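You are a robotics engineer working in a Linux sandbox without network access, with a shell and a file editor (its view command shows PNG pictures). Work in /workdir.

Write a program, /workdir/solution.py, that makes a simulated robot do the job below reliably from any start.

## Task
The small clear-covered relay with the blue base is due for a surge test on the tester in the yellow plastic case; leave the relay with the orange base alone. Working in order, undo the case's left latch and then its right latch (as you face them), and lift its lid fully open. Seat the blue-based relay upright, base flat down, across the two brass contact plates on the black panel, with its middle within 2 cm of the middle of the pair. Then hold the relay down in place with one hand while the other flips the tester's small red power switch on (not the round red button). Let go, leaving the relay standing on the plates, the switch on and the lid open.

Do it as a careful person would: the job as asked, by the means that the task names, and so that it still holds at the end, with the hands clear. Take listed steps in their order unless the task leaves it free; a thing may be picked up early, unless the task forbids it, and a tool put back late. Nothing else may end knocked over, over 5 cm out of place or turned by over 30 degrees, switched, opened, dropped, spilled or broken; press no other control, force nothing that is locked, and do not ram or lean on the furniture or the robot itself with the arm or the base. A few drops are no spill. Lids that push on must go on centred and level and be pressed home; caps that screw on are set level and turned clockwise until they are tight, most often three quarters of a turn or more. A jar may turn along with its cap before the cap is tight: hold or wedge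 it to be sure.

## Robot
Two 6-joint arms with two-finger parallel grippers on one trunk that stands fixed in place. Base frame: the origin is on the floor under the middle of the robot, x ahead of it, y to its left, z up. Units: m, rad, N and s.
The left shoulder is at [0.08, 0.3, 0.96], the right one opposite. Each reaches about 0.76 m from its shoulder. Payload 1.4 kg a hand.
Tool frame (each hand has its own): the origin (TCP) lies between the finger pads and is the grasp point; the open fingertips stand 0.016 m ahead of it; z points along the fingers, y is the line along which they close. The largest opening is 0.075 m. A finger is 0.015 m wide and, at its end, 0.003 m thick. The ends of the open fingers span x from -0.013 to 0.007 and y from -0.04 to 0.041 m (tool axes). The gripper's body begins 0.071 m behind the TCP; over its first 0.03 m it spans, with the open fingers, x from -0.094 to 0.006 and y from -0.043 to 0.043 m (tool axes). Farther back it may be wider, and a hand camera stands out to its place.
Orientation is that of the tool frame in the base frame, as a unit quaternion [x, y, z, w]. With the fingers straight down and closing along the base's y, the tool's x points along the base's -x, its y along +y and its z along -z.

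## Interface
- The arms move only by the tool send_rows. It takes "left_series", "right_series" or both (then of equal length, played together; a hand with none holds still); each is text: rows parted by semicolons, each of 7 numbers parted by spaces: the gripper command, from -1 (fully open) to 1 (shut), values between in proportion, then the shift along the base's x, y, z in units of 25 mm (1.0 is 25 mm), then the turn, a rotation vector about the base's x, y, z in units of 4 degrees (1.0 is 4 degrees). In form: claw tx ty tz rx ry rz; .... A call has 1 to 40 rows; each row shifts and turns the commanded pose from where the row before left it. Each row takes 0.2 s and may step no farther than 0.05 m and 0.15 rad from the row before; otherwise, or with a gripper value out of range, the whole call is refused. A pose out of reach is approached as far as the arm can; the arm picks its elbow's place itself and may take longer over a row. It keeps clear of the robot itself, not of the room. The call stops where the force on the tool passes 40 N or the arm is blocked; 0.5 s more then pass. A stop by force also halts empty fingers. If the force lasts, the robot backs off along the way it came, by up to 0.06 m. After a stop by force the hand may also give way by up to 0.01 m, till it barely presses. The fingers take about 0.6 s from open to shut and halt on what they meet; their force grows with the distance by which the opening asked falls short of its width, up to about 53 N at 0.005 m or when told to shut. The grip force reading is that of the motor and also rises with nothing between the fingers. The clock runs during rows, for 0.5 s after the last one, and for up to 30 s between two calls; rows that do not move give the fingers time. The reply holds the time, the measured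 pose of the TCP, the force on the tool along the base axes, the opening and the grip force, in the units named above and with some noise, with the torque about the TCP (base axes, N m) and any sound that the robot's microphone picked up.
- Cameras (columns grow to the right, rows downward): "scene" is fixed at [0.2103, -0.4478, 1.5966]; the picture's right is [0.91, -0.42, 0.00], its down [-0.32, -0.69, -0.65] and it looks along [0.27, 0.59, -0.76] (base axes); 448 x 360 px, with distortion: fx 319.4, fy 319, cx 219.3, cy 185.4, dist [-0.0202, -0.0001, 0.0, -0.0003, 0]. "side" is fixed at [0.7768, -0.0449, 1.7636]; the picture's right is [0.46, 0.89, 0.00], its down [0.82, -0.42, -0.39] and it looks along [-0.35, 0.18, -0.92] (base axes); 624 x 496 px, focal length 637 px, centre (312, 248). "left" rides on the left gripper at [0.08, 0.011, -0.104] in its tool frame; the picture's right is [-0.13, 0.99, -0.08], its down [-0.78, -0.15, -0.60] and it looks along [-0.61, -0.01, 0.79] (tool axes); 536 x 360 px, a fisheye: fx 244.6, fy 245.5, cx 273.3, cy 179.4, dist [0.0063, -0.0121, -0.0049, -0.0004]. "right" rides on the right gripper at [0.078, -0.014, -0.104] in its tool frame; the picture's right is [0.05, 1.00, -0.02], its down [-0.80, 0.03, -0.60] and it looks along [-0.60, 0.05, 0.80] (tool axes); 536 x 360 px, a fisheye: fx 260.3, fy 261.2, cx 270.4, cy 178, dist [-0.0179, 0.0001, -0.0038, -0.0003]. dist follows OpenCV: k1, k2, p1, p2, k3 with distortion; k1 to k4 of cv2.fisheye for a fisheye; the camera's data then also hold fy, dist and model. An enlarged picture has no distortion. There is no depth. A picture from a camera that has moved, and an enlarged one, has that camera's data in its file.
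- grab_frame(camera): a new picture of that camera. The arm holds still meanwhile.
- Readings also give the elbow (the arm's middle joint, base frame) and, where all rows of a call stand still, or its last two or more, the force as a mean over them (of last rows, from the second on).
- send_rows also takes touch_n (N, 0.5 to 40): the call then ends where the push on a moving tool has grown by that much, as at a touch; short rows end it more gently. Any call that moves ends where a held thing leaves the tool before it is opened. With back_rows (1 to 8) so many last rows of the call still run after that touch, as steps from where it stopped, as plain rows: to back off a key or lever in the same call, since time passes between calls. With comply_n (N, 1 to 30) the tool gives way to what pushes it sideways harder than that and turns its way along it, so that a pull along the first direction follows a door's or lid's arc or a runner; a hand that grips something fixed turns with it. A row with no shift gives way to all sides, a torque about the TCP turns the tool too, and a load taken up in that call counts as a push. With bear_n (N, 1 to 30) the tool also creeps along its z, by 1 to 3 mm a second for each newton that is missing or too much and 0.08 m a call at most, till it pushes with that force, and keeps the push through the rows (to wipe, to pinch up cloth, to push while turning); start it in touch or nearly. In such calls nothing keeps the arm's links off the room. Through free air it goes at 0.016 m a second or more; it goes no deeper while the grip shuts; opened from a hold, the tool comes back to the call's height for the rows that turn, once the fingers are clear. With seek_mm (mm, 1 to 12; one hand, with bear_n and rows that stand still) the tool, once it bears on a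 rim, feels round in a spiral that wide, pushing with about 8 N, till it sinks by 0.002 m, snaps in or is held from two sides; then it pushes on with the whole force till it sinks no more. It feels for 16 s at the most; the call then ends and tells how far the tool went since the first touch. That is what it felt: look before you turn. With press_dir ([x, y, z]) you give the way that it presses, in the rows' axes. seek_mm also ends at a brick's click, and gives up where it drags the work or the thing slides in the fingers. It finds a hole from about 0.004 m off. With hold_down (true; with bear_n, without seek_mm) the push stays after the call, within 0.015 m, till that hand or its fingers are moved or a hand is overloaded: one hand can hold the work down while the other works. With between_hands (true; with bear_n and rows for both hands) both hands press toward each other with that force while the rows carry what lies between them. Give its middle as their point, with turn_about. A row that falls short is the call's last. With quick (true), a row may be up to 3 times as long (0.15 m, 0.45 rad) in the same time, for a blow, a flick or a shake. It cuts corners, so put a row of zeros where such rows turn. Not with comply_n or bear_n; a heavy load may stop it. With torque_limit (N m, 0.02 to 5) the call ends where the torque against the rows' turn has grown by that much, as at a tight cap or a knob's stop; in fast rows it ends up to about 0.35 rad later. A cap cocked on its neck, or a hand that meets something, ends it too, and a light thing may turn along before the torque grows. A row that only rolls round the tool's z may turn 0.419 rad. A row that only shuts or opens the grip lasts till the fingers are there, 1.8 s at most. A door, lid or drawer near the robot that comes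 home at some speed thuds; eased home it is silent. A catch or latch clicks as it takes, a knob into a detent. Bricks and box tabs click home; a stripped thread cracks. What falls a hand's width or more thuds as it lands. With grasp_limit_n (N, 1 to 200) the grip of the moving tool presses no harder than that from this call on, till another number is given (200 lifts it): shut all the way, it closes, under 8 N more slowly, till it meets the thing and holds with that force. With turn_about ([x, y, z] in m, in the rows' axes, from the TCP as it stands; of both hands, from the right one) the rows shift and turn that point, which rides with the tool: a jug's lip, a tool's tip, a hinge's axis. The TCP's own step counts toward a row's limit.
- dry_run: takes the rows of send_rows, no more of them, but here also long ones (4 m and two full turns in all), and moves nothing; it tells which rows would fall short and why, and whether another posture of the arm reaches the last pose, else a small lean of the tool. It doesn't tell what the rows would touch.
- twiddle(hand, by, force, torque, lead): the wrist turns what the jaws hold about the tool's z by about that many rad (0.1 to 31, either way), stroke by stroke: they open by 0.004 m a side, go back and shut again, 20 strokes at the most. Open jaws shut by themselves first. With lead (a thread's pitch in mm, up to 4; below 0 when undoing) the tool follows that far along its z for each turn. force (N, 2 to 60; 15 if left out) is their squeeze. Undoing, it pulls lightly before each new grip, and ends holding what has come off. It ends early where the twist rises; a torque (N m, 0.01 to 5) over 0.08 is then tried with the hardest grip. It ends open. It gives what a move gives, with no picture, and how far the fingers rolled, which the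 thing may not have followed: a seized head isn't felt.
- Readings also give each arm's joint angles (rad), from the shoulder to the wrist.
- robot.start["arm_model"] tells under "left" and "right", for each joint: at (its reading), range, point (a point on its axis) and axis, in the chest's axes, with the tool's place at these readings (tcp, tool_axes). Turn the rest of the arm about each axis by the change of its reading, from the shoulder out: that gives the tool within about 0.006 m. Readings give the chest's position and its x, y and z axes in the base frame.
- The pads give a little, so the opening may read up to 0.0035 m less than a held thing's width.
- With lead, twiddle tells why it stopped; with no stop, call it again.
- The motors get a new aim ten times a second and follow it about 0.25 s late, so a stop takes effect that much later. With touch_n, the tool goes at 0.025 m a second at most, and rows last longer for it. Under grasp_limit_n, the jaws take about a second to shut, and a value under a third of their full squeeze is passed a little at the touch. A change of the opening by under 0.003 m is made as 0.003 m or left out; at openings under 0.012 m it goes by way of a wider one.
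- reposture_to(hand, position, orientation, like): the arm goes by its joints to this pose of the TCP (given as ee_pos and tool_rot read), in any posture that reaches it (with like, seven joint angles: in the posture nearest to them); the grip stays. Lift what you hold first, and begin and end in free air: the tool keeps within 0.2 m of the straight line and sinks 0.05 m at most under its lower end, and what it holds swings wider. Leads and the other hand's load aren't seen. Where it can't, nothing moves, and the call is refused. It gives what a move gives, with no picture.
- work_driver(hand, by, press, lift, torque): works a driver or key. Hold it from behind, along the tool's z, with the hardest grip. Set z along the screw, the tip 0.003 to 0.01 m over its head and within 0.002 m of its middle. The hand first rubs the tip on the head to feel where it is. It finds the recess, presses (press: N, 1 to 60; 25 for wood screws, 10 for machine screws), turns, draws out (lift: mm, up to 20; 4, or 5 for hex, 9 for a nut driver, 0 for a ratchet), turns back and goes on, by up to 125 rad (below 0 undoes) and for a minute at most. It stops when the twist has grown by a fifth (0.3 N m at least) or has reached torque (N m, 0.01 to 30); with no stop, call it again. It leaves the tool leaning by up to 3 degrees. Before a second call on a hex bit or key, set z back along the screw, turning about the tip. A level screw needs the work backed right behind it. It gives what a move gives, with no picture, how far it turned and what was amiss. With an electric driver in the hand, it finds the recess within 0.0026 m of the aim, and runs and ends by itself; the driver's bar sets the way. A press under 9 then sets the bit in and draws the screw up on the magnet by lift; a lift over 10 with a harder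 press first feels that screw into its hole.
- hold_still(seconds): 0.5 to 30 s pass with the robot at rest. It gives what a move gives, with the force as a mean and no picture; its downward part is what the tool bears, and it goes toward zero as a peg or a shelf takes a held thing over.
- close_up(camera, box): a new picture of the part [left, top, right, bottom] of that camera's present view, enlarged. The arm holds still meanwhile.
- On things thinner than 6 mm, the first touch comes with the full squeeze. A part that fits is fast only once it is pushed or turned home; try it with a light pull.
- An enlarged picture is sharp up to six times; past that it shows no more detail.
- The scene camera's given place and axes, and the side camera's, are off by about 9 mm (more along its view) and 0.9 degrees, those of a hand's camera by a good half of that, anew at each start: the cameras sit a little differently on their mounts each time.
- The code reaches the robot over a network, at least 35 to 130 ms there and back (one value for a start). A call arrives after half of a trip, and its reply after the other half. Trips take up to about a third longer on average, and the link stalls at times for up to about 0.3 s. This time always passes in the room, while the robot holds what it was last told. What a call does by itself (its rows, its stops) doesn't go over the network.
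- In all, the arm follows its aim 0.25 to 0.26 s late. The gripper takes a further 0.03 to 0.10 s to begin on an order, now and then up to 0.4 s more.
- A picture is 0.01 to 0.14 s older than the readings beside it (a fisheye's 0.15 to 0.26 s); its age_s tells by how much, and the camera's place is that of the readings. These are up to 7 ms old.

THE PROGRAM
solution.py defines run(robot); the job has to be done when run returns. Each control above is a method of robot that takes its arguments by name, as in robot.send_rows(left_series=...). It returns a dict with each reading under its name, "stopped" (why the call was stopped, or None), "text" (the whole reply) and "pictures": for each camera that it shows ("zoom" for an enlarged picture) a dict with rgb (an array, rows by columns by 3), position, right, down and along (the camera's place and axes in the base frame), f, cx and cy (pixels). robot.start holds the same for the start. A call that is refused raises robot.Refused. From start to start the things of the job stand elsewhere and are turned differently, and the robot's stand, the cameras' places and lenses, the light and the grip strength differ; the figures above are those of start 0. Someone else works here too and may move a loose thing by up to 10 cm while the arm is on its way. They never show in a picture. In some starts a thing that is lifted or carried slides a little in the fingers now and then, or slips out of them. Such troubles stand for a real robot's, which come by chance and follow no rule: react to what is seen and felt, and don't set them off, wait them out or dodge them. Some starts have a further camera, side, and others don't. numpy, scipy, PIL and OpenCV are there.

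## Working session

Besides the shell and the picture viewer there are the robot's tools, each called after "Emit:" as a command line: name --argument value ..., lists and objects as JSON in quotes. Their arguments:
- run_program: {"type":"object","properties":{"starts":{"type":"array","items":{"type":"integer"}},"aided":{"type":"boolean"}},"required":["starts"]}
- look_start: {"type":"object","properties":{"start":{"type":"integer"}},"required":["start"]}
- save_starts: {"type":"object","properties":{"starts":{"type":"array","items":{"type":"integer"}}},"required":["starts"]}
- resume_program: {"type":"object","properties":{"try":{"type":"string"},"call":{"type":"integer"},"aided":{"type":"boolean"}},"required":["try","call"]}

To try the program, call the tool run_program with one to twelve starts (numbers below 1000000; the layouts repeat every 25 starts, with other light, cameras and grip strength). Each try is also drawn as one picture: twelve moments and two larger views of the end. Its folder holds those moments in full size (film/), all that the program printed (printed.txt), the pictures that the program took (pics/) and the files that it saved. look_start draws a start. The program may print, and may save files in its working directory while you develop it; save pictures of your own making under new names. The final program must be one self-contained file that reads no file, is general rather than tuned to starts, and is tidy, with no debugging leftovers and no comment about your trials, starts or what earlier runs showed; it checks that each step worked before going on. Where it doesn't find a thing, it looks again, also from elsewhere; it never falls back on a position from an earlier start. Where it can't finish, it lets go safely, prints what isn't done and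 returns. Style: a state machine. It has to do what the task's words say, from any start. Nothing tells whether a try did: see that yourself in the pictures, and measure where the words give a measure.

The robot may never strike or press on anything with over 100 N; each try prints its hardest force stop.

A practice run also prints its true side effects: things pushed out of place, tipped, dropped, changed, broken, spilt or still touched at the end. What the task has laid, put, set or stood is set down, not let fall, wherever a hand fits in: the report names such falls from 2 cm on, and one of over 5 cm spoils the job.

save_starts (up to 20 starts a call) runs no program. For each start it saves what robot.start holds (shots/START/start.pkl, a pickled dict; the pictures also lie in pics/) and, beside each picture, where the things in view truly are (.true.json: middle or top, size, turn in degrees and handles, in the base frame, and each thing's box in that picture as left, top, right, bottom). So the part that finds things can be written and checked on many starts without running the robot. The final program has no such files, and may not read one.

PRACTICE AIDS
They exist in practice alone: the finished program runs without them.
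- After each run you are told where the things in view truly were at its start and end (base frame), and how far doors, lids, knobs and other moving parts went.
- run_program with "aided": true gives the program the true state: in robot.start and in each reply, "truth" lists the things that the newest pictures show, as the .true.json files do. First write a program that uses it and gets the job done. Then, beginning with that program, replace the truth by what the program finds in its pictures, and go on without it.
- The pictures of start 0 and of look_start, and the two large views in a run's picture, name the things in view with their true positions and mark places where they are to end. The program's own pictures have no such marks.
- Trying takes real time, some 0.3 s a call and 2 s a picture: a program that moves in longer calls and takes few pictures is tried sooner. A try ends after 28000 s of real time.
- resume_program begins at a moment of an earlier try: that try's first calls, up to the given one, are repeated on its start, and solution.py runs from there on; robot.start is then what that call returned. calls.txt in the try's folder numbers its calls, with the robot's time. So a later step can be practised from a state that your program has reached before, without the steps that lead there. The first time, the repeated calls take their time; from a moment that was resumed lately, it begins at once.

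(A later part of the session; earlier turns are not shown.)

Emit:
run_program --starts '[212,213,214,215,216,217,218,219,220,221,222,223]'

```text
start 212: the program ran to its end; ended at 296 s after 148 calls; force stops 0; side effects: none; picture: runs/044_start212/film.png
truly, at the start (base frame, m): surge counter tester left latch middle [0.456, 0.127, 0.863], turned to 0.0 degrees (shut 0.0, open 168.0); surge counter tester right latch middle [0.591, -0.019, 0.863], turned to 0.0 degrees (shut 0.0, open 168.0); surge counter tester lid middle [0.614, 0.138, 0.888], turned to -0.0 degrees (shut 0.0, open 105.0); 24 volt relay middle [0.503, -0.112, 0.785], turned -94.0 degrees; deep black case left latch middle [0.61, -0.314, 0.978], turned to 0.0 degrees (shut 0.0, open 168.0); 110 volt relay middle [0.568, -0.153, 0.785], turned -133.0 degrees; surge counter tester middle [0.598, 0.123, 0.806], turned -47.0 degrees; deep black case left handle middle [0.712, -0.147, 0.861], turned to -0.0 degrees (shut 0.0, open 90.0)
truly, at the end (base frame, m): surge counter tester left latch middle [0.455, 0.125, 0.787], turned to 168.0 degrees (shut 0.0, open 168.0); surge counter tester right latch middle [0.589, -0.02, 0.787], turned to 168.0 degrees (shut 0.0, open 168.0); surge counter tester lid middle [0.743, 0.257, 0.958], turned to 105.0 degrees (shut 0.0, open 105.0); 24 volt relay middle [0.667, 0.085, 0.869], turned -108.0 degrees; counter tester contact pad top [0.667, 0.085, 0.84], turned -47.0 degrees; surge counter tester power switch middle [0.525, 0.192, 0.852], turned to 18.0 degrees (shut -18.0, open 18.0); surge counter tester fire button middle [0.556, 0.139, 0.844], slid to -0.0 (shut 0.0, open 0.004); deep black case left latch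 middle [0.61, -0.314, 0.978], turned to 0.0 degrees (shut 0.0, open 168.0); 110 volt relay middle [0.568, -0.153, 0.785], turned -133.0 degrees; surge counter tester middle [0.6, 0.125, 0.806], turned -47.0 degrees
truly, parts that move: surge counter tester left latch turns from 0 (shut) to 168 (open) degrees: 0 at the start, 0 to 168 on the way, 168 at the end; surge counter tester right latch turns from 0 (shut) to 168 (open) degrees: 0 at the start, 0 to 168 on the way, 168 at the end; surge counter tester lid turns from 0 (shut) to 105 (open) degrees: -0 at the start, -0 to 105 on the way, 105 at the end; deep black case left latch turns from 0 (shut) to 168 (open) degrees: 0 at the start, 0 to 0 on the way, 0 at the end; deep black case left handle turns from 0 (shut) to 90 (open) degrees: -0 at the start, -0 to -0 on the way, -0 at the end; deep black case lid turns from 0 (shut) to 100 (open) degrees: -0 at the start, -0 to -0 on the way, -0 at the end; surge counter tester power switch turns from -18 (shut) to 18 (open) degrees: -18 at the start, -18 to 18 on the way, 18 at the end; surge counter tester fire button slides from 0 (shut) to 4 (open) mm: -0 at the start, -0 to -0 on the way, -0 at the end

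start 213: the program ran to its end; ended at 341 s after 176 calls; force stops 0; side effects: none; picture: runs/044_start213/film.png
truly, at the start (base frame, m): surge counter tester left latch middle [0.5, 0.057, 0.846], turned to 0.0 degrees (shut 0.0, open 168.0); surge counter tester right latch middle [0.589, -0.12, 0.846], turned to 0.0 degrees (shut 0.0, open 168.0); surge counter tester lid middle [0.654, 0.024, 0.872], turned to -0.0 degrees (shut 0.0, open 105.0); 24 volt relay middle [0.481, -0.281, 0.769], turned -179.0 degrees; 110 volt relay middle [0.576, -0.286, 0.769], turned -135.0 degrees; deep black case left latch middle [0.61, -0.45, 0.961], turned to 0.0 degrees (shut 0.0, open 168.0); deep black case left handle middle [0.719, -0.288, 0.844], turned to -0.0 degrees (shut 0.0, open 90.0); surge counter tester middle [0.635, 0.014, 0.79], turned -63.0 degrees
truly, at the end (base frame, m): surge counter tester left latch middle [0.491, 0.056, 0.771], turned to 168.0 degrees (shut 0.0, open 168.0); surge counter tester right latch middle [0.575, -0.124, 0.771], turned to 168.0 degrees (shut 0.0, open 168.0); surge counter tester lid middle [0.806, 0.094, 0.942], turned to 105.0 degrees (shut 0.0, open 105.0); 24 volt relay middle [0.681, -0.045, 0.853], turned -161.0 degrees; counter tester contact pad top [0.682, -0.047, 0.824], turned -65.0 degrees; surge counter tester power switch middle [0.579, 0.098, 0.836], turned to 18.0 degrees (shut -18.0, open 18.0); surge counter tester fire button middle [0.592, 0.038, 0.828], slid to -0.0 (shut 0.0, open 0.004); deep black case left latch middle [0.61, -0.45, 0.961], turned to 0.0 degrees (shut 0.0, open 168.0); 110 volt relay middle [0.576, -0.286, 0.769], turned -135.0 degrees
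truly, parts that move: surge counter tester left latch turns from 0 (shut) to 168 (open) degrees: 0 at the start, 0 to 168 on the way, 168 at the end; surge counter tester right latch turns from 0 (shut) to 168 (open) degrees: 0 at the start, 0 to 168 on the way, 168 at the end; surge counter tester lid turns from 0 (shut) to 105 (open) degrees: -0 at the start, -0 to 105 on the way, 105 at the end; deep black case left latch turns from 0 (shut) to 168 (open) degrees: 0 at the start, 0 to 0 on the way, 0 at the end; deep black case left handle turns from 0 (shut) to 90 (open) degrees: -0 at the start, -0 to -0 on the way, -0 at the end; surge counter tester power switch turns from -18 (shut) to 18 (open) degrees: -18 at the start, -18 to 18 on the way, 18 at the end; surge counter tester fire button slides from 0 (shut) to 4 (open) mm: -0 at the start, -0 to -0 on the way, -0 at the end

start 214: the program ran to its end; ended at 370 s after 180 calls; force stops 0; side effects: none; picture: runs/044_start214/film.png
truly, at the start (base frame, m): surge counter tester left latch middle [0.554, -0.242, 0.847], turned to 0.0 degrees (shut 0.0, open 168.0); surge counter tester right latch middle [0.462, -0.417, 0.847], turned to 0.0 degrees (shut 0.0, open 168.0); surge counter tester lid middle [0.617, -0.387, 0.873], turned to -0.0 degrees (shut 0.0, open 105.0); 24 volt relay middle [0.368, -0.467, 0.77], turned 161.0 degrees; surge counter tester middle [0.598, -0.377, 0.791], turned -118.0 degrees; 110 volt relay middle [0.384, -0.541, 0.77], turned -174.0 degrees; flat black case handle middle [0.571, 0.57, 0.782], turned to -0.0 degrees (shut 0.0, open 90.0); deep black case left handle middle [0.496, -0.631, 0.845], turned to -0.0 degrees (shut 0.0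, open 90.0); deep black case left latch middle [0.31, -0.69, 0.962], turned to 0.0 degrees (shut 0.0, open 168.0); flat black case lid middle [0.748, 0.562, 0.898], turned to -0.0 degrees (shut 0.0, open 100.0)
truly, at the end (base frame, m): surge counter tester left latch middle [0.548, -0.238, 0.771], turned to 168.0 degrees (shut 0.0, open 168.0); surge counter tester right latch middle [0.458, -0.414, 0.771], turned to 168.0 degrees (shut 0.0, open 168.0); surge counter tester lid middle [0.772, -0.463, 0.943], turned to 105.0 degrees (shut 0.0, open 105.0); 24 volt relay middle [0.584, -0.448, 0.854], turned -119.0 degrees; counter tester contact pad top [0.584, -0.451, 0.825], turned -117.0 degrees; surge counter tester power switch middle [0.635, -0.281, 0.836], turned to 18.0 degrees (shut -18.0, open 18.0); deep black case left latch middle [0.31, -0.69, 0.962], turned to 0.0 degrees (shut 0.0, open 168.0); 110 volt relay middle [0.384, -0.541, 0.77], turned -174.0 degrees; surge counter tester fire button middle [0.596, -0.328, 0.828], slid to -0.0 (shut 0.0, open 0.004); deep black case left handle middle [0.496, -0.631, 0.845], turned to -0.0 degrees (shut 0.0, open 90.0); flat black case right latch middle [0.561, 0.386, 0.865], turned to 0.0 degrees (shut 0.0, open 168.0); surge counter tester middle [0.598, -0.375, 0.791], turned -117.0 degrees
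truly, parts that move: surge counter tester left latch turns from 0 (shut) to 168 (open) degrees: 0 at the start, 0 to 168 on the way, 168 at the end; surge counter tester right latch turns from 0 (shut) to 168 (open) degrees: 0 at the start, 0 to 168 on the way, 168 at the end; surge counter tester lid turns from 0 (shut) to 105 (open) degrees: -0 at the start, -0 to 105 on the way, 105 at the end; flat black case handle turns from 0 (shut) to 90 (open) degrees: -0 at the start, -0 to -0 on the way, -0 at the end; deep black case left handle turns from 0 (shut) to 90 (open) degrees: -0 at the start, -0 to -0 on the way, -0 at the end; deep black case left latch turns from 0 (shut) to 168 (open) degrees: 0 at the start, 0 to 0 on the way, 0 at the end; flat black case lid turns from 0 (shut) to 100 (open) degrees: -0 at the start, -0 to -0 on the way, -0 at the end; flat black case right latch turns from 0 (shut) to 168 (open) degrees: 0 at the start, 0 to 0 on the way, 0 at the end

start 215: the program ran to its end; ended at 274 s after 139 calls; force stops 0; side effects: none; picture: runs/044_start215/film.png
truly, at the start (base frame, m): surge counter tester left latch middle [0.488, 0.11, 0.85], turned to 0.0 degrees (shut 0.0, open 168.0); surge counter tester right latch middle [0.518, -0.085, 0.85], turned to 0.0 degrees (shut 0.0, open 168.0); surge counter tester lid middle [0.624, 0.031, 0.876], turned to -0.0 degrees (shut 0.0, open 105.0); 24 volt relay middle [0.367, -0.003, 0.773], turned -143.0 degrees; 110 volt relay middle [0.54, -0.247, 0.773], turned -137.0 degrees; deep black case left latch middle [0.569, -0.411, 0.965], turned to 0.0 degrees (shut 0.0, open 168.0); deep black case left handle middle [0.683, -0.252, 0.848], turned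 to -0.0 degrees (shut 0.0, open 90.0); surge counter tester middle [0.603, 0.028, 0.794], turned -81.0 degrees; deep black case middle [0.793, -0.467, 0.851], turned -63.0 degrees; deep black case lid middle [0.792, -0.468, 1.012], turned to -0.0 degrees (shut 0.0, open 100.0)
truly, at the end (base frame, m): surge counter tester left latch middle [0.477, 0.11, 0.778], turned to 150.0 degrees (shut 0.0, open 168.0); surge counter tester right latch middle [0.516, -0.085, 0.774], turned to 168.0 degrees (shut 0.0, open 168.0); surge counter tester lid middle [0.801, 0.056, 0.946], turned to 105.0 degrees (shut 0.0, open 105.0); 24 volt relay middle [0.636, -0.045, 0.857], turned -159.0 degrees; counter tester contact pad top [0.64, -0.043, 0.828], turned -82.0 degrees; surge counter tester power switch middle [0.585, 0.126, 0.839], turned to 18.0 degrees (shut -18.0, open 18.0); deep black case left latch middle [0.569, -0.411, 0.965], turned to 0.0 degrees (shut 0.0, open 168.0); 110 volt relay middle [0.54, -0.247, 0.773], turned -137.0 degrees; surge counter tester fire button middle [0.579, 0.065, 0.831], slid to -0.0 (shut 0.0, open 0.004)
truly, parts that move: surge counter tester left latch turns from 0 (shut) to 168 (open) degrees: 0 at the start, 0 to 168 on the way, 150 at the end; surge counter tester right latch turns from 0 (shut) to 168 (open) degrees: 0 at the start, 0 to 168 on the way, 168 at the end; surge counter tester lid turns from 0 (shut) to 105 (open) degrees: -0 at the start, -0 to 105 on the way, 105 at the end; deep black case left latch turns from 0 (shut) to 168 (open) degrees: 0 at the start, 0 to 0 on the way, 0 at the end; deep black case left handle turns from 0 (shut) to 90 (open) degrees: -0 at the start, -0 to -0 on the way, -0 at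 the end; deep black case lid turns from 0 (shut) to 100 (open) degrees: -0 at the start, -0 to -0 on the way, -0 at the end; surge counter tester power switch turns from -18 (shut) to 18 (open) degrees: -18 at the start, -18 to 18 on the way, 18 at the end; surge counter tester fire button slides from 0 (shut) to 4 (open) mm: -0 at the start, -0 to -0 on the way, -0 at the end

start 216: the program ran to its end; ended at 329 s after 166 calls; force stops 0; side effects: none; picture: runs/044_start216/film.png
truly, at the start (base frame, m): surge counter tester left latch middle [0.493, 0.126, 0.859], turned to 0.0 degrees (shut 0.0, open 168.0); surge counter tester right latch middle [0.546, -0.065, 0.859], turned to 0.0 degrees (shut 0.0, open 168.0); surge counter tester lid middle [0.638, 0.063, 0.885], turned to -0.0 degrees (shut 0.0, open 105.0); 24 volt relay middle [0.422, -0.11, 0.782], turned -3.0 degrees; 110 volt relay middle [0.543, -0.236, 0.782], turned -136.0 degrees; deep black case left latch middle [0.576, -0.4, 0.974], turned to 0.0 degrees (shut 0.0, open 168.0); deep black case left handle middle [0.686, -0.239, 0.857], turned to -0.0 degrees (shut 0.0, open 90.0); surge counter tester middle [0.617, 0.057, 0.803], turned -75.0 degrees; deep black case middle [0.801, -0.451, 0.86], turned -62.0 degrees
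truly, at the end (base frame, m): surge counter tester left latch middle [0.473, 0.121, 0.785], turned to 157.4 degrees (shut 0.0, open 168.0); surge counter tester right latch middle [0.536, -0.067, 0.783], turned to 168.0 degrees (shut 0.0, open 168.0); surge counter tester lid middle [0.797, 0.113, 0.955], turned to 105.0 degrees (shut 0.0, open 105.0); 24 volt relay middle [0.651, -0.007, 0.866], turned 21.0 degrees; counter tester contact pad top [0.652, -0.007, 0.837], turned -74.0 degrees; surge counter tester power switch middle [0.573, 0.151, 0.848], turned to 18.0 degrees (shut -18.0, open 18.0); deep black case left latch middle [0.576, -0.4, 0.974], turned to 0.0 degrees (shut 0.0, open 168.0); surge counter tester fire button middle [0.577, 0.09, 0.84], slid to -0.0 (shut 0.0, open 0.004); 110 volt relay middle [0.543, -0.236, 0.782], turned -136.0 degrees
truly, parts that move: surge counter tester left latch turns from 0 (shut) to 168 (open) degrees: 0 at the start, 0 to 168 on the way, 157.4 at the end; surge counter tester right latch turns from 0 (shut) to 168 (open) degrees: 0 at the start, 0 to 168 on the way, 168 at the end; surge counter tester lid turns from 0 (shut) to 105 (open) degrees: -0 at the start, -0 to 105 on the way, 105 at the end; deep black case left latch turns from 0 (shut) to 168 (open) degrees: 0 at the start, 0 to 0 on the way, 0 at the end; deep black case left handle turns from 0 (shut) to 90 (open) degrees: -0 at the start, -0 to -0 on the way, -0 at the end; surge counter tester power switch turns from -18 (shut) to 18 (open) degrees: -18 at the start, -18 to 18 on the way, 18 at the end; surge counter tester fire button slides from 0 (shut) to 4 (open) mm: -0 at the start, -0 to -0 on the way, -0 at the end

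start 217: the program ran to its end; ended at 303 s after 144 calls; force stops 1, the hardest at 40 N; side effects: none; picture: runs/044_start217/film.png
truly, at the start (base frame, m): surge counter tester left latch middle [0.445, -0.026, 0.853], turned to 0.0 degrees (shut 0.0, open 168.0); surge counter tester right latch middle [0.564, -0.184, 0.853], turned to 0.0 degrees (shut 0.0, open 168.0); surge counter tester lid middle [0.603, -0.031, 0.879], turned to -0.0 degrees (shut 0.0, open 105.0); 24 volt relay middle [0.441, -0.249, 0.776], turned 17.0 degrees; 110 volt relay middle [0.505, -0.337, 0.776], turned -141.0 degrees; deep black case left latch middle [0.523, -0.503, 0.968], turned to 0.0 degrees (shut 0.0, open 168.0); deep black case left handle middle [0.647, -0.352, 0.851], turned to -0.0 degrees (shut 0.0, open 90.0); surge counter tester middle [0.586, -0.044, 0.797], turned -53.0 degrees
truly, at the end (base frame, m): surge counter tester left latch middle [0.444, -0.025, 0.778], turned to 168.0 degrees (shut 0.0, open 168.0); surge counter tester right latch middle [0.561, -0.185, 0.778], turned to 168.0 degrees (shut 0.0, open 168.0); surge counter tester lid middle [0.746, 0.074, 0.949], turned to 105.0 degrees (shut 0.0, open 105.0); 24 volt relay middle [0.656, -0.087, 0.86], turned 20.0 degrees; counter tester contact pad top [0.651, -0.089, 0.831], turned -54.0 degrees; surge counter tester power switch middle [0.522, 0.033, 0.843], turned to 18.0 degrees (shut -18.0, open 18.0); surge counter tester fire button middle [0.547, -0.023, 0.835], slid to -0.0 (shut 0.0, open 0.004); deep black case left latch middle [0.523, -0.503, 0.968], turned to 0.0 degrees (shut 0.0, open 168.0)
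truly, parts that move: surge counter tester left latch turns from 0 (shut) to 168 (open) degrees: 0 at the start, 0 to 168 on the way, 168 at the end; surge counter tester right latch turns from 0 (shut) to 168 (open) degrees: 0 at the start, 0 to 168 on the way, 168 at the end; surge counter tester lid turns from 0 (shut) to 105 (open) degrees: -0 at the start, -0 to 105 on the way, 105 at the end; deep black case left latch turns from 0 (shut) to 168 (open) degrees: 0 at the start, 0 to 0 on the way, 0 at the end; deep black case left handle turns from 0 (shut) to 90 (open) degrees: -0 at the start, -0 to -0 on the way, -0 at the end; deep black case lid turns from 0 (shut) to 100 (open) degrees: -0 at the start, -0 to -0 on the way, -0 at the end; surge counter tester power switch turns from -18 (shut) to 18 (open) degrees: -18 at the start, -18 to 18 on the way, 18 at the end; surge counter tester fire button slides from 0 (shut) to 4 (open) mm: -0 at the start, -0 to -0 on the way, -0 at the end
Setback in switching on while the relay is held down: the left arm was stopped: stopped in row 1 (left hand): the force on the tool passed its limit at 40 N (the readings are from after the stop); the commanded pose is now the measured one.

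start 218: the program ran to its end; ended at 357 s after 172 calls; force stops 0; side effects: none; picture: runs/044_start218/film.png
truly, at the start (base frame, m): surge counter tester left latch middle [0.518, 0.105, 0.862], turned to 0.0 degrees (shut 0.0, open 168.0); surge counter tester right latch middle [0.637, -0.053, 0.862], turned to 0.0 degrees (shut 0.0, open 168.0); surge counter tester lid middle [0.676, 0.1, 0.888], turned to -0.0 degrees (shut 0.0, open 105.0); 24 volt relay middle [0.536, -0.108, 0.785], turned -90.0 degrees; 110 volt relay middle [0.612, -0.205, 0.785], turned -136.0 degrees; deep black case left latch middle [0.645, -0.369, 0.977], turned to 0.0 degrees (shut 0.0, open 168.0); surge counter tester middle [0.659, 0.087, 0.806], turned -53.0 degrees; deep black case left handle middle [0.755, -0.208, 0.86], turned to -0.0 degrees (shut 0.0, open 90.0)
truly, at the end (base frame, m): surge counter tester left latch middle [0.515, 0.107, 0.786], turned to 168.0 degrees (shut 0.0, open 168.0); surge counter tester right latch middle [0.633, -0.052, 0.786], turned to 168.0 degrees (shut 0.0, open 168.0); surge counter tester lid middle [0.816, 0.207, 0.958], turned to 105.0 degrees (shut 0.0, open 105.0); 24 volt relay middle [0.723, 0.04, 0.869], turned -106.0 degrees; counter tester contact pad top [0.722, 0.044, 0.84], turned -53.0 degrees; surge counter tester power switch middle [0.593, 0.166, 0.851], turned to 18.0 degrees (shut -18.0, open 18.0); surge counter tester fire button middle [0.618, 0.11, 0.843], slid to -0.0 (shut 0.0, open 0.004); deep black case left latch middle [0.645, -0.369, 0.977], turned to 0.0 degrees (shut 0.0, open 168.0); 110 volt relay middle [0.612, -0.205, 0.785], turned -136.0 degrees
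truly, parts that move: surge counter tester left latch turns from 0 (shut) to 168 (open) degrees: 0 at the start, 0 to 168 on the way, 168 at the end; surge counter tester right latch turns from 0 (shut) to 168 (open) degrees: 0 at the start, 0 to 168 on the way, 168 at the end; surge counter tester lid turns from 0 (shut) to 105 (open) degrees: -0 at the start, -0 to 105 on the way, 105 at the end; deep black case left latch turns from 0 (shut) to 168 (open) degrees: 0 at the start, 0 to 0 on the way, 0 at the end; deep black case left handle turns from 0 (shut) to 90 (open) degrees: -0 at the start, -0 to -0 on the way, -0 at the end; deep black case lid turns from 0 (shut) to 100 (open) degrees: -0 at the start, -0 to -0 on the way, -0 at the end; surge counter tester power switch turns from -18 (shut) to 18 (open) degrees: -18 at the start, -18 to 18 on the way, 18 at the end; surge counter tester fire button slides from 0 (shut) to 4 (open) mm: -0 at the start, -0 to -0 on the way, -0 at the end

start 219: the program ran to its end; ended at 462 s after 223 calls; force stops 0; side effects: none; picture: runs/044_start219/film.png
truly, at the start (base frame, m): surge counter tester left latch middle [0.526, 0.135, 0.847], turned to 0.0 degrees (shut 0.0, open 168.0); surge counter tester right latch middle [0.626, -0.036, 0.847], turned to 0.0 degrees (shut 0.0, open 168.0); surge counter tester lid middle [0.682, 0.111, 0.873], turned to -0.0 degrees (shut 0.0, open 105.0); 24 volt relay middle [0.455, -0.142, 0.77], turned 7.0 degrees; 110 volt relay middle [0.613, -0.195, 0.77], turned -135.0 degrees; deep black case left latch middle [0.649, -0.358, 0.962], turned to 0.0 degrees (shut 0.0, open 168.0); surge counter tester middle [0.664, 0.1, 0.791],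 turned -60.0 degrees; deep black case left handle middle [0.756, -0.195, 0.845], turned to -0.0 degrees (shut 0.0, open 90.0); flat black case right latch middle [0.161, 0.631, 0.865], turned to 0.0 degrees (shut 0.0, open 168.0)
truly, at the end (base frame, m): surge counter tester left latch middle [0.519, 0.132, 0.773], turned to 159.2 degrees (shut 0.0, open 168.0); surge counter tester right latch middle [0.617, -0.039, 0.771], turned to 168.0 degrees (shut 0.0, open 168.0); surge counter tester lid middle [0.836, 0.191, 0.943], turned to 105.0 degrees (shut 0.0, open 105.0); 24 volt relay middle [0.714, 0.044, 0.854], turned 72.0 degrees; counter tester contact pad top [0.719, 0.043, 0.825], turned -62.0 degrees; surge counter tester power switch middle [0.609, 0.182, 0.836], turned to 18.0 degrees (shut -18.0, open 18.0); surge counter tester fire button middle [0.625, 0.123, 0.828], slid to -0.0 (shut 0.0, open 0.004); deep black case left latch middle [0.649, -0.358, 0.962], turned to 0.0 degrees (shut 0.0, open 168.0)
truly, parts that move: surge counter tester left latch turns from 0 (shut) to 168 (open) degrees: 0 at the start, 0 to 168 on the way, 159.2 at the end; surge counter tester right latch turns from 0 (shut) to 168 (open) degrees: 0 at the start, 0 to 168 on the way, 168 at the end; surge counter tester lid turns from 0 (shut) to 105 (open) degrees: -0 at the start, -0 to 105 on the way, 105 at the end; deep black case left latch turns from 0 (shut) to 168 (open) degrees: 0 at the start, 0 to 0 on the way, 0 at the end; deep black case left handle turns from 0 (shut) to 90 (open) degrees: -0 at the start, -0 to -0 on the way, -0 at the end; flat black case right latch turns from 0 (shut) to 168 (open) degrees: 0 at the start, 0 to 0 on the way,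 0 at the end; surge counter tester power switch turns from -18 (shut) to 18 (open) degrees: -18 at the start, -18 to 18 on the way, 18 at the end; surge counter tester fire button slides from 0 (shut) to 4 (open) mm: -0 at the start, -0 to -0 on the way, -0 at the end

start 220: the program ran to its end; ended at 354 s after 169 calls; force stops 0; side effects: none; picture: runs/044_start220/film.png
truly, at the start (base frame, m): surge counter tester left latch middle [0.488, -0.265, 0.856], turned to 0.0 degrees (shut 0.0, open 168.0); surge counter tester right latch middle [0.417, -0.45, 0.856], turned to 0.0 degrees (shut 0.0, open 168.0); surge counter tester lid middle [0.567, -0.402, 0.882], turned to -0.0 degrees (shut 0.0, open 105.0); 24 volt relay middle [0.286, -0.376, 0.779], turned 64.0 degrees; surge counter tester middle [0.547, -0.394, 0.8], turned -111.0 degrees; 110 volt relay middle [0.3, -0.583, 0.779], turned -175.0 degrees; flat black case handle middle [0.6, 0.563, 0.791], turned to -0.0 degrees (shut 0.0, open 90.0); deep black case left handle middle [0.409, -0.676, 0.854], turned to -0.0 degrees (shut 0.0, open 90.0)
truly, at the end (base frame, m): surge counter tester left latch middle [0.478, -0.258, 0.78], turned to 168.0 degrees (shut 0.0, open 168.0); surge counter tester right latch middle [0.407, -0.443, 0.78], turned to 168.0 degrees (shut 0.0, open 168.0); surge counter tester lid middle [0.724, -0.459, 0.952], turned to 105.0 degrees (shut 0.0, open 105.0); 24 volt relay middle [0.537, -0.463, 0.863], turned 2.0 degrees; counter tester contact pad top [0.535, -0.467, 0.834], turned -111.0 degrees; surge counter tester power switch middle [0.569, -0.292, 0.845], turned to 18.0 degrees (shut -18.0, open 18.0); surge counter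 tester fire button middle [0.535, -0.343, 0.837], slid to -0.0 (shut 0.0, open 0.004); 110 volt relay middle [0.3, -0.583, 0.779], turned -175.0 degrees; surge counter tester middle [0.542, -0.389, 0.8], turned -111.0 degrees; deep black case left latch middle [0.221, -0.731, 0.971], turned to 0.0 degrees (shut 0.0, open 168.0); deep black case left handle middle [0.409, -0.676, 0.854], turned to -0.0 degrees (shut 0.0, open 90.0); flat black case right latch middle [0.585, 0.379, 0.874], turned to 0.0 degrees (shut 0.0, open 168.0)
truly, parts that move: surge counter tester left latch turns from 0 (shut) to 168 (open) degrees: 0 at the start, 0 to 168 on the way, 168 at the end; surge counter tester right latch turns from 0 (shut) to 168 (open) degrees: 0 at the start, 0 to 168 on the way, 168 at the end; surge counter tester lid turns from 0 (shut) to 105 (open) degrees: -0 at the start, -0 to 105 on the way, 105 at the end; flat black case handle turns from 0 (shut) to 90 (open) degrees: -0 at the start, -0 to -0 on the way, -0 at the end; deep black case left handle turns from 0 (shut) to 90 (open) degrees: -0 at the start, -0 to -0 on the way, -0 at the end; deep black case left latch turns from 0 (shut) to 168 (open) degrees: 0 at the start, 0 to 0 on the way, 0 at the end; surge counter tester power switch turns from -18 (shut) to 18 (open) degrees: -18 at the start, -18 to 18 on the way, 18 at the end; surge counter tester fire button slides from 0 (shut) to 4 (open) mm: -0 at the start, -0 to -0 on the way, -0 at the end

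start 221: the program ran to its end; ended at 484 s after 235 calls; force stops 0; side effects: none; picture: runs/044_start221/film.png
truly, at the start (base frame, m): surge counter tester left latch middle [0.462, -0.365, 0.854], turned to 0.0 degrees (shut 0.0, open 168.0); surge counter tester right latch middle [0.403, -0.554, 0.854], turned to 0.0 degrees (shut 0.0, open 168.0); surge counter tester lid middle [0.55, -0.496, 0.88], turned to -0.0 degrees (shut 0.0, open 105.0); 24 volt relay middle [0.306, -0.549, 0.777], turned 8.0 degrees; 110 volt relay middle [0.282, -0.61, 0.777], turned 175.0 degrees; deep black case left latch middle [0.179, -0.742, 0.969], turned to 0.0 degrees (shut 0.0, open 168.0); flat black case right latch middle [0.671, 0.261, 0.872], turned to 0.0 degrees (shut 0.0, open 168.0); deep black case left handle middle [0.373, -0.72, 0.852], turned to -0.0 degrees (shut 0.0, open 90.0); surge counter tester middle [0.529, -0.49, 0.798], turned -107.0 degrees; deep black case middle [0.287, -0.945, 0.855], turned -111.0 degrees; deep black case lid middle [0.287, -0.945, 1.016], turned to -0.0 degrees (shut 0.0, open 100.0)
truly, at the end (base frame, m): surge counter tester left latch middle [0.466, -0.365, 0.778], turned to 165.8 degrees (shut 0.0, open 168.0); surge counter tester right latch middle [0.391, -0.548, 0.778], turned to 168.0 degrees (shut 0.0, open 168.0); surge counter tester lid middle [0.708, -0.572, 0.949], turned to 105.0 degrees (shut 0.0, open 105.0); 24 volt relay middle [0.526, -0.568, 0.861], turned 50.0 degrees; counter tester contact pad top [0.519, -0.575, 0.832], turned -113.0 degrees; surge counter tester power switch middle [0.558, -0.402, 0.843], turned to 18.0 degrees (shut -18.0, open 18.0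); surge counter tester fire button middle [0.522, -0.452, 0.835], slid to -0.0 (shut 0.0, open 0.004); 110 volt relay middle [0.282, -0.61, 0.777], turned 175.0 degrees; deep black case left latch middle [0.179, -0.742, 0.969], turned to 0.0 degrees (shut 0.0, open 168.0); deep black case left handle middle [0.373, -0.72, 0.852], turned to -0.0 degrees (shut 0.0, open 90.0); surge counter tester middle [0.528, -0.498, 0.798], turned -113.0 degrees
truly, parts that move: surge counter tester left latch turns from 0 (shut) to 168 (open) degrees: 0 at the start, 0 to 165.8 on the way, 165.8 at the end; surge counter tester right latch turns from 0 (shut) to 168 (open) degrees: 0 at the start, 0 to 168 on the way, 168 at the end; surge counter tester lid turns from 0 (shut) to 105 (open) degrees: -0 at the start, -0 to 105 on the way, 105 at the end; deep black case left latch turns from 0 (shut) to 168 (open) degrees: 0 at the start, 0 to 0 on the way, 0 at the end; flat black case right latch turns from 0 (shut) to 168 (open) degrees: 0 at the start, 0 to 0 on the way, 0 at the end; deep black case left handle turns from 0 (shut) to 90 (open) degrees: -0 at the start, -0 to -0 on the way, -0 at the end; deep black case lid turns from 0 (shut) to 100 (open) degrees: -0 at the start, -0 to -0 on the way, -0 at the end; surge counter tester power switch turns from -18 (shut) to 18 (open) degrees: -18 at the start, -18 to 18 on the way, 18 at the end

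start 222: the program ran to its end; ended at 271 s after 136 calls; force stops 0; side effects: none; picture: runs/044_start222/film.png
truly, at the start (base frame, m): surge counter tester left latch middle [0.438, 0.161, 0.851], turned to 0.0 degrees (shut 0.0, open 168.0); surge counter tester right latch middle [0.51, -0.023, 0.851], turned to 0.0 degrees (shut 0.0, open 168.0); surge counter tester lid middle [0.589, 0.114, 0.876], turned to -0.0 degrees (shut 0.0, open 105.0); 24 volt relay middle [0.396, 0.018, 0.773], turned 81.0 degrees; deep black case left latch middle [0.548, -0.315, 0.966], turned to 0.0 degrees (shut 0.0, open 168.0); 110 volt relay middle [0.513, -0.152, 0.773], turned -135.0 degrees; surge counter tester middle [0.568, 0.106, 0.794], turned -69.0 degrees; deep black case left handle middle [0.656, -0.152, 0.849], turned to -0.0 degrees (shut 0.0, open 90.0)
truly, at the end (base frame, m): surge counter tester left latch middle [0.435, 0.16, 0.775], turned to 168.0 degrees (shut 0.0, open 168.0); surge counter tester right latch middle [0.508, -0.024, 0.775], turned to 168.0 degrees (shut 0.0, open 168.0); surge counter tester lid middle [0.752, 0.178, 0.946], turned to 105.0 degrees (shut 0.0, open 105.0); 24 volt relay middle [0.627, 0.042, 0.857], turned 61.0 degrees; counter tester contact pad top [0.619, 0.045, 0.828], turned -69.0 degrees; surge counter tester power switch middle [0.525, 0.197, 0.84], turned to 18.0 degrees (shut -18.0, open 18.0); deep black case left latch middle [0.548, -0.315, 0.966], turned to 0.0 degrees (shut 0.0, open 168.0); surge counter tester fire button middle [0.535, 0.136, 0.832], slid to -0.0 (shut 0.0, open 0.004); 110 volt relay middle [0.513, -0.152, 0.773], turned -135.0 degrees; surge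 counter tester middle [0.571, 0.107, 0.794], turned -69.0 degrees; deep black case left handle middle [0.656, -0.152, 0.849], turned to -0.0 degrees (shut 0.0, open 90.0)
truly, parts that move: surge counter tester left latch turns from 0 (shut) to 168 (open) degrees: 0 at the start, 0 to 168 on the way, 168 at the end; surge counter tester right latch turns from 0 (shut) to 168 (open) degrees: 0 at the start, 0 to 168 on the way, 168 at the end; surge counter tester lid turns from 0 (shut) to 105 (open) degrees: -0 at the start, -0 to 105 on the way, 105 at the end; deep black case left latch turns from 0 (shut) to 168 (open) degrees: 0 at the start, 0 to 0 on the way, 0 at the end; deep black case left handle turns from 0 (shut) to 90 (open) degrees: -0 at the start, -0 to -0 on the way, -0 at the end; deep black case lid turns from 0 (shut) to 100 (open) degrees: -0 at the start, -0 to -0 on the way, -0 at the end; surge counter tester power switch turns from -18 (shut) to 18 (open) degrees: -18 at the start, -18 to 18 on the way, 18 at the end; surge counter tester fire button slides from 0 (shut) to 4 (open) mm: -0 at the start, -0 to -0 on the way, -0 at the end

start 223: the program ran to its end; ended at 335 s after 148 calls; force stops 0; side effects: none; picture: runs/044_start223/film.png
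truly, at the start (base frame, m): surge counter tester left latch middle [0.452, 0.121, 0.859], turned to 0.0 degrees (shut 0.0, open 168.0); surge counter tester right latch middle [0.595, -0.016, 0.859], turned to 0.0 degrees (shut 0.0, open 168.0); surge counter tester lid middle [0.609, 0.141, 0.885], turned to -0.0 degrees (shut 0.0, open 105.0); 24 volt relay middle [0.423, -0.082, 0.782], turned 105.0 degrees; deep black case left latch middle [0.551, -0.298, 0.974], turned to 0.0 degrees (shut 0.0, open 168.0); 110 volt relay middle [0.519, -0.134, 0.782], turned -136.0 degrees; surge counter tester middle [0.594, 0.126, 0.803], turned -44.0 degrees; deep black case left handle middle [0.662, -0.137, 0.857], turned to -0.0 degrees (shut 0.0, open 90.0); deep black case middle [0.776, -0.351, 0.86], turned -62.0 degrees; deep black case lid middle [0.775, -0.351, 1.021], turned to -0.0 degrees (shut 0.0, open 100.0); deep black case right latch middle [0.694, -0.566, 0.974], turned to 0.0 degrees (shut 0.0, open 168.0)
truly, at the end (base frame, m): surge counter tester left latch middle [0.451, 0.119, 0.783], turned to 168.0 degrees (shut 0.0, open 168.0); surge counter tester right latch middle [0.594, -0.018, 0.783], turned to 168.0 degrees (shut 0.0, open 168.0); surge counter tester lid middle [0.731, 0.268, 0.955], turned to 105.0 degrees (shut 0.0, open 105.0); 24 volt relay middle [0.669, 0.091, 0.866], turned 71.0 degrees; counter tester contact pad top [0.666, 0.091, 0.837], turned -44.0 degrees; surge counter tester power switch middle [0.517, 0.19, 0.848], turned to 18.0 degrees (shut -18.0, open 18.0); deep black case left latch middle [0.551, -0.298, 0.974], turned to 0.0 degrees (shut 0.0, open 168.0); surge counter tester fire button middle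 [0.551, 0.138, 0.84], slid to -0.0 (shut 0.0, open 0.004); 110 volt relay middle [0.519, -0.134, 0.782], turned -136.0 degrees; surge counter tester middle [0.596, 0.127, 0.803], turned -44.0 degrees; deep black case left handle middle [0.662, -0.137, 0.857], turned to -0.0 degrees (shut 0.0, open 90.0)
truly, parts that move: surge counter tester left latch turns from 0 (shut) to 168 (open) degrees: 0 at the start, 0 to 168 on the way, 168 at the end; surge counter tester right latch turns from 0 (shut) to 168 (open) degrees: 0 at the start, 0 to 168 on the way, 168 at the end; surge counter tester lid turns from 0 (shut) to 105 (open) degrees: -0 at the start, -0 to 105 on the way, 105 at the end; deep black case left latch turns from 0 (shut) to 168 (open) degrees: 0 at the start, 0 to 0 on the way, 0 at the end; deep black case left handle turns from 0 (shut) to 90 (open) degrees: -0 at the start, -0 to -0 on the way, -0 at the end; deep black case lid turns from 0 (shut) to 100 (open) degrees: -0 at the start, -0 to -0 on the way, -0 at the end; deep black case right latch turns from 0 (shut) to 168 (open) degrees: 0 at the start, 0 to 0 on the way, 0 at the end; surge counter tester power switch turns from -18 (shut) to 18 (open) degrees: -18 at the start, -18 to 18 on the way, 18 at the end
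```

```bash
cd /workdir && cmp solution.py dev/prog.py && cmp solution.py runs/044_start212/solution.py && echo same && wc -l solution.py && grep -n "open(\|pickle\|truth\|import " solution.py | head -30
```

```text
same
1660 solution.py
7:import collections
8:import copy
9:import enum
10:import itertools
12:import cv2
13:import numpy as np
14:from numpy.lib.stride_tricks import sliding_window_view
15:from scipy.linalg import block_diag
16:from scipy.sparse.csgraph import dijkstra
17:from scipy.spatial.transform import Rotation
412:def hasp_hangs_open(view, tester, name):
1219:        if hasp_hangs_open(scene.register(arm), tester, name):
1239:        if not hasp_hangs_open(scene.register(arm), tester, name):
```

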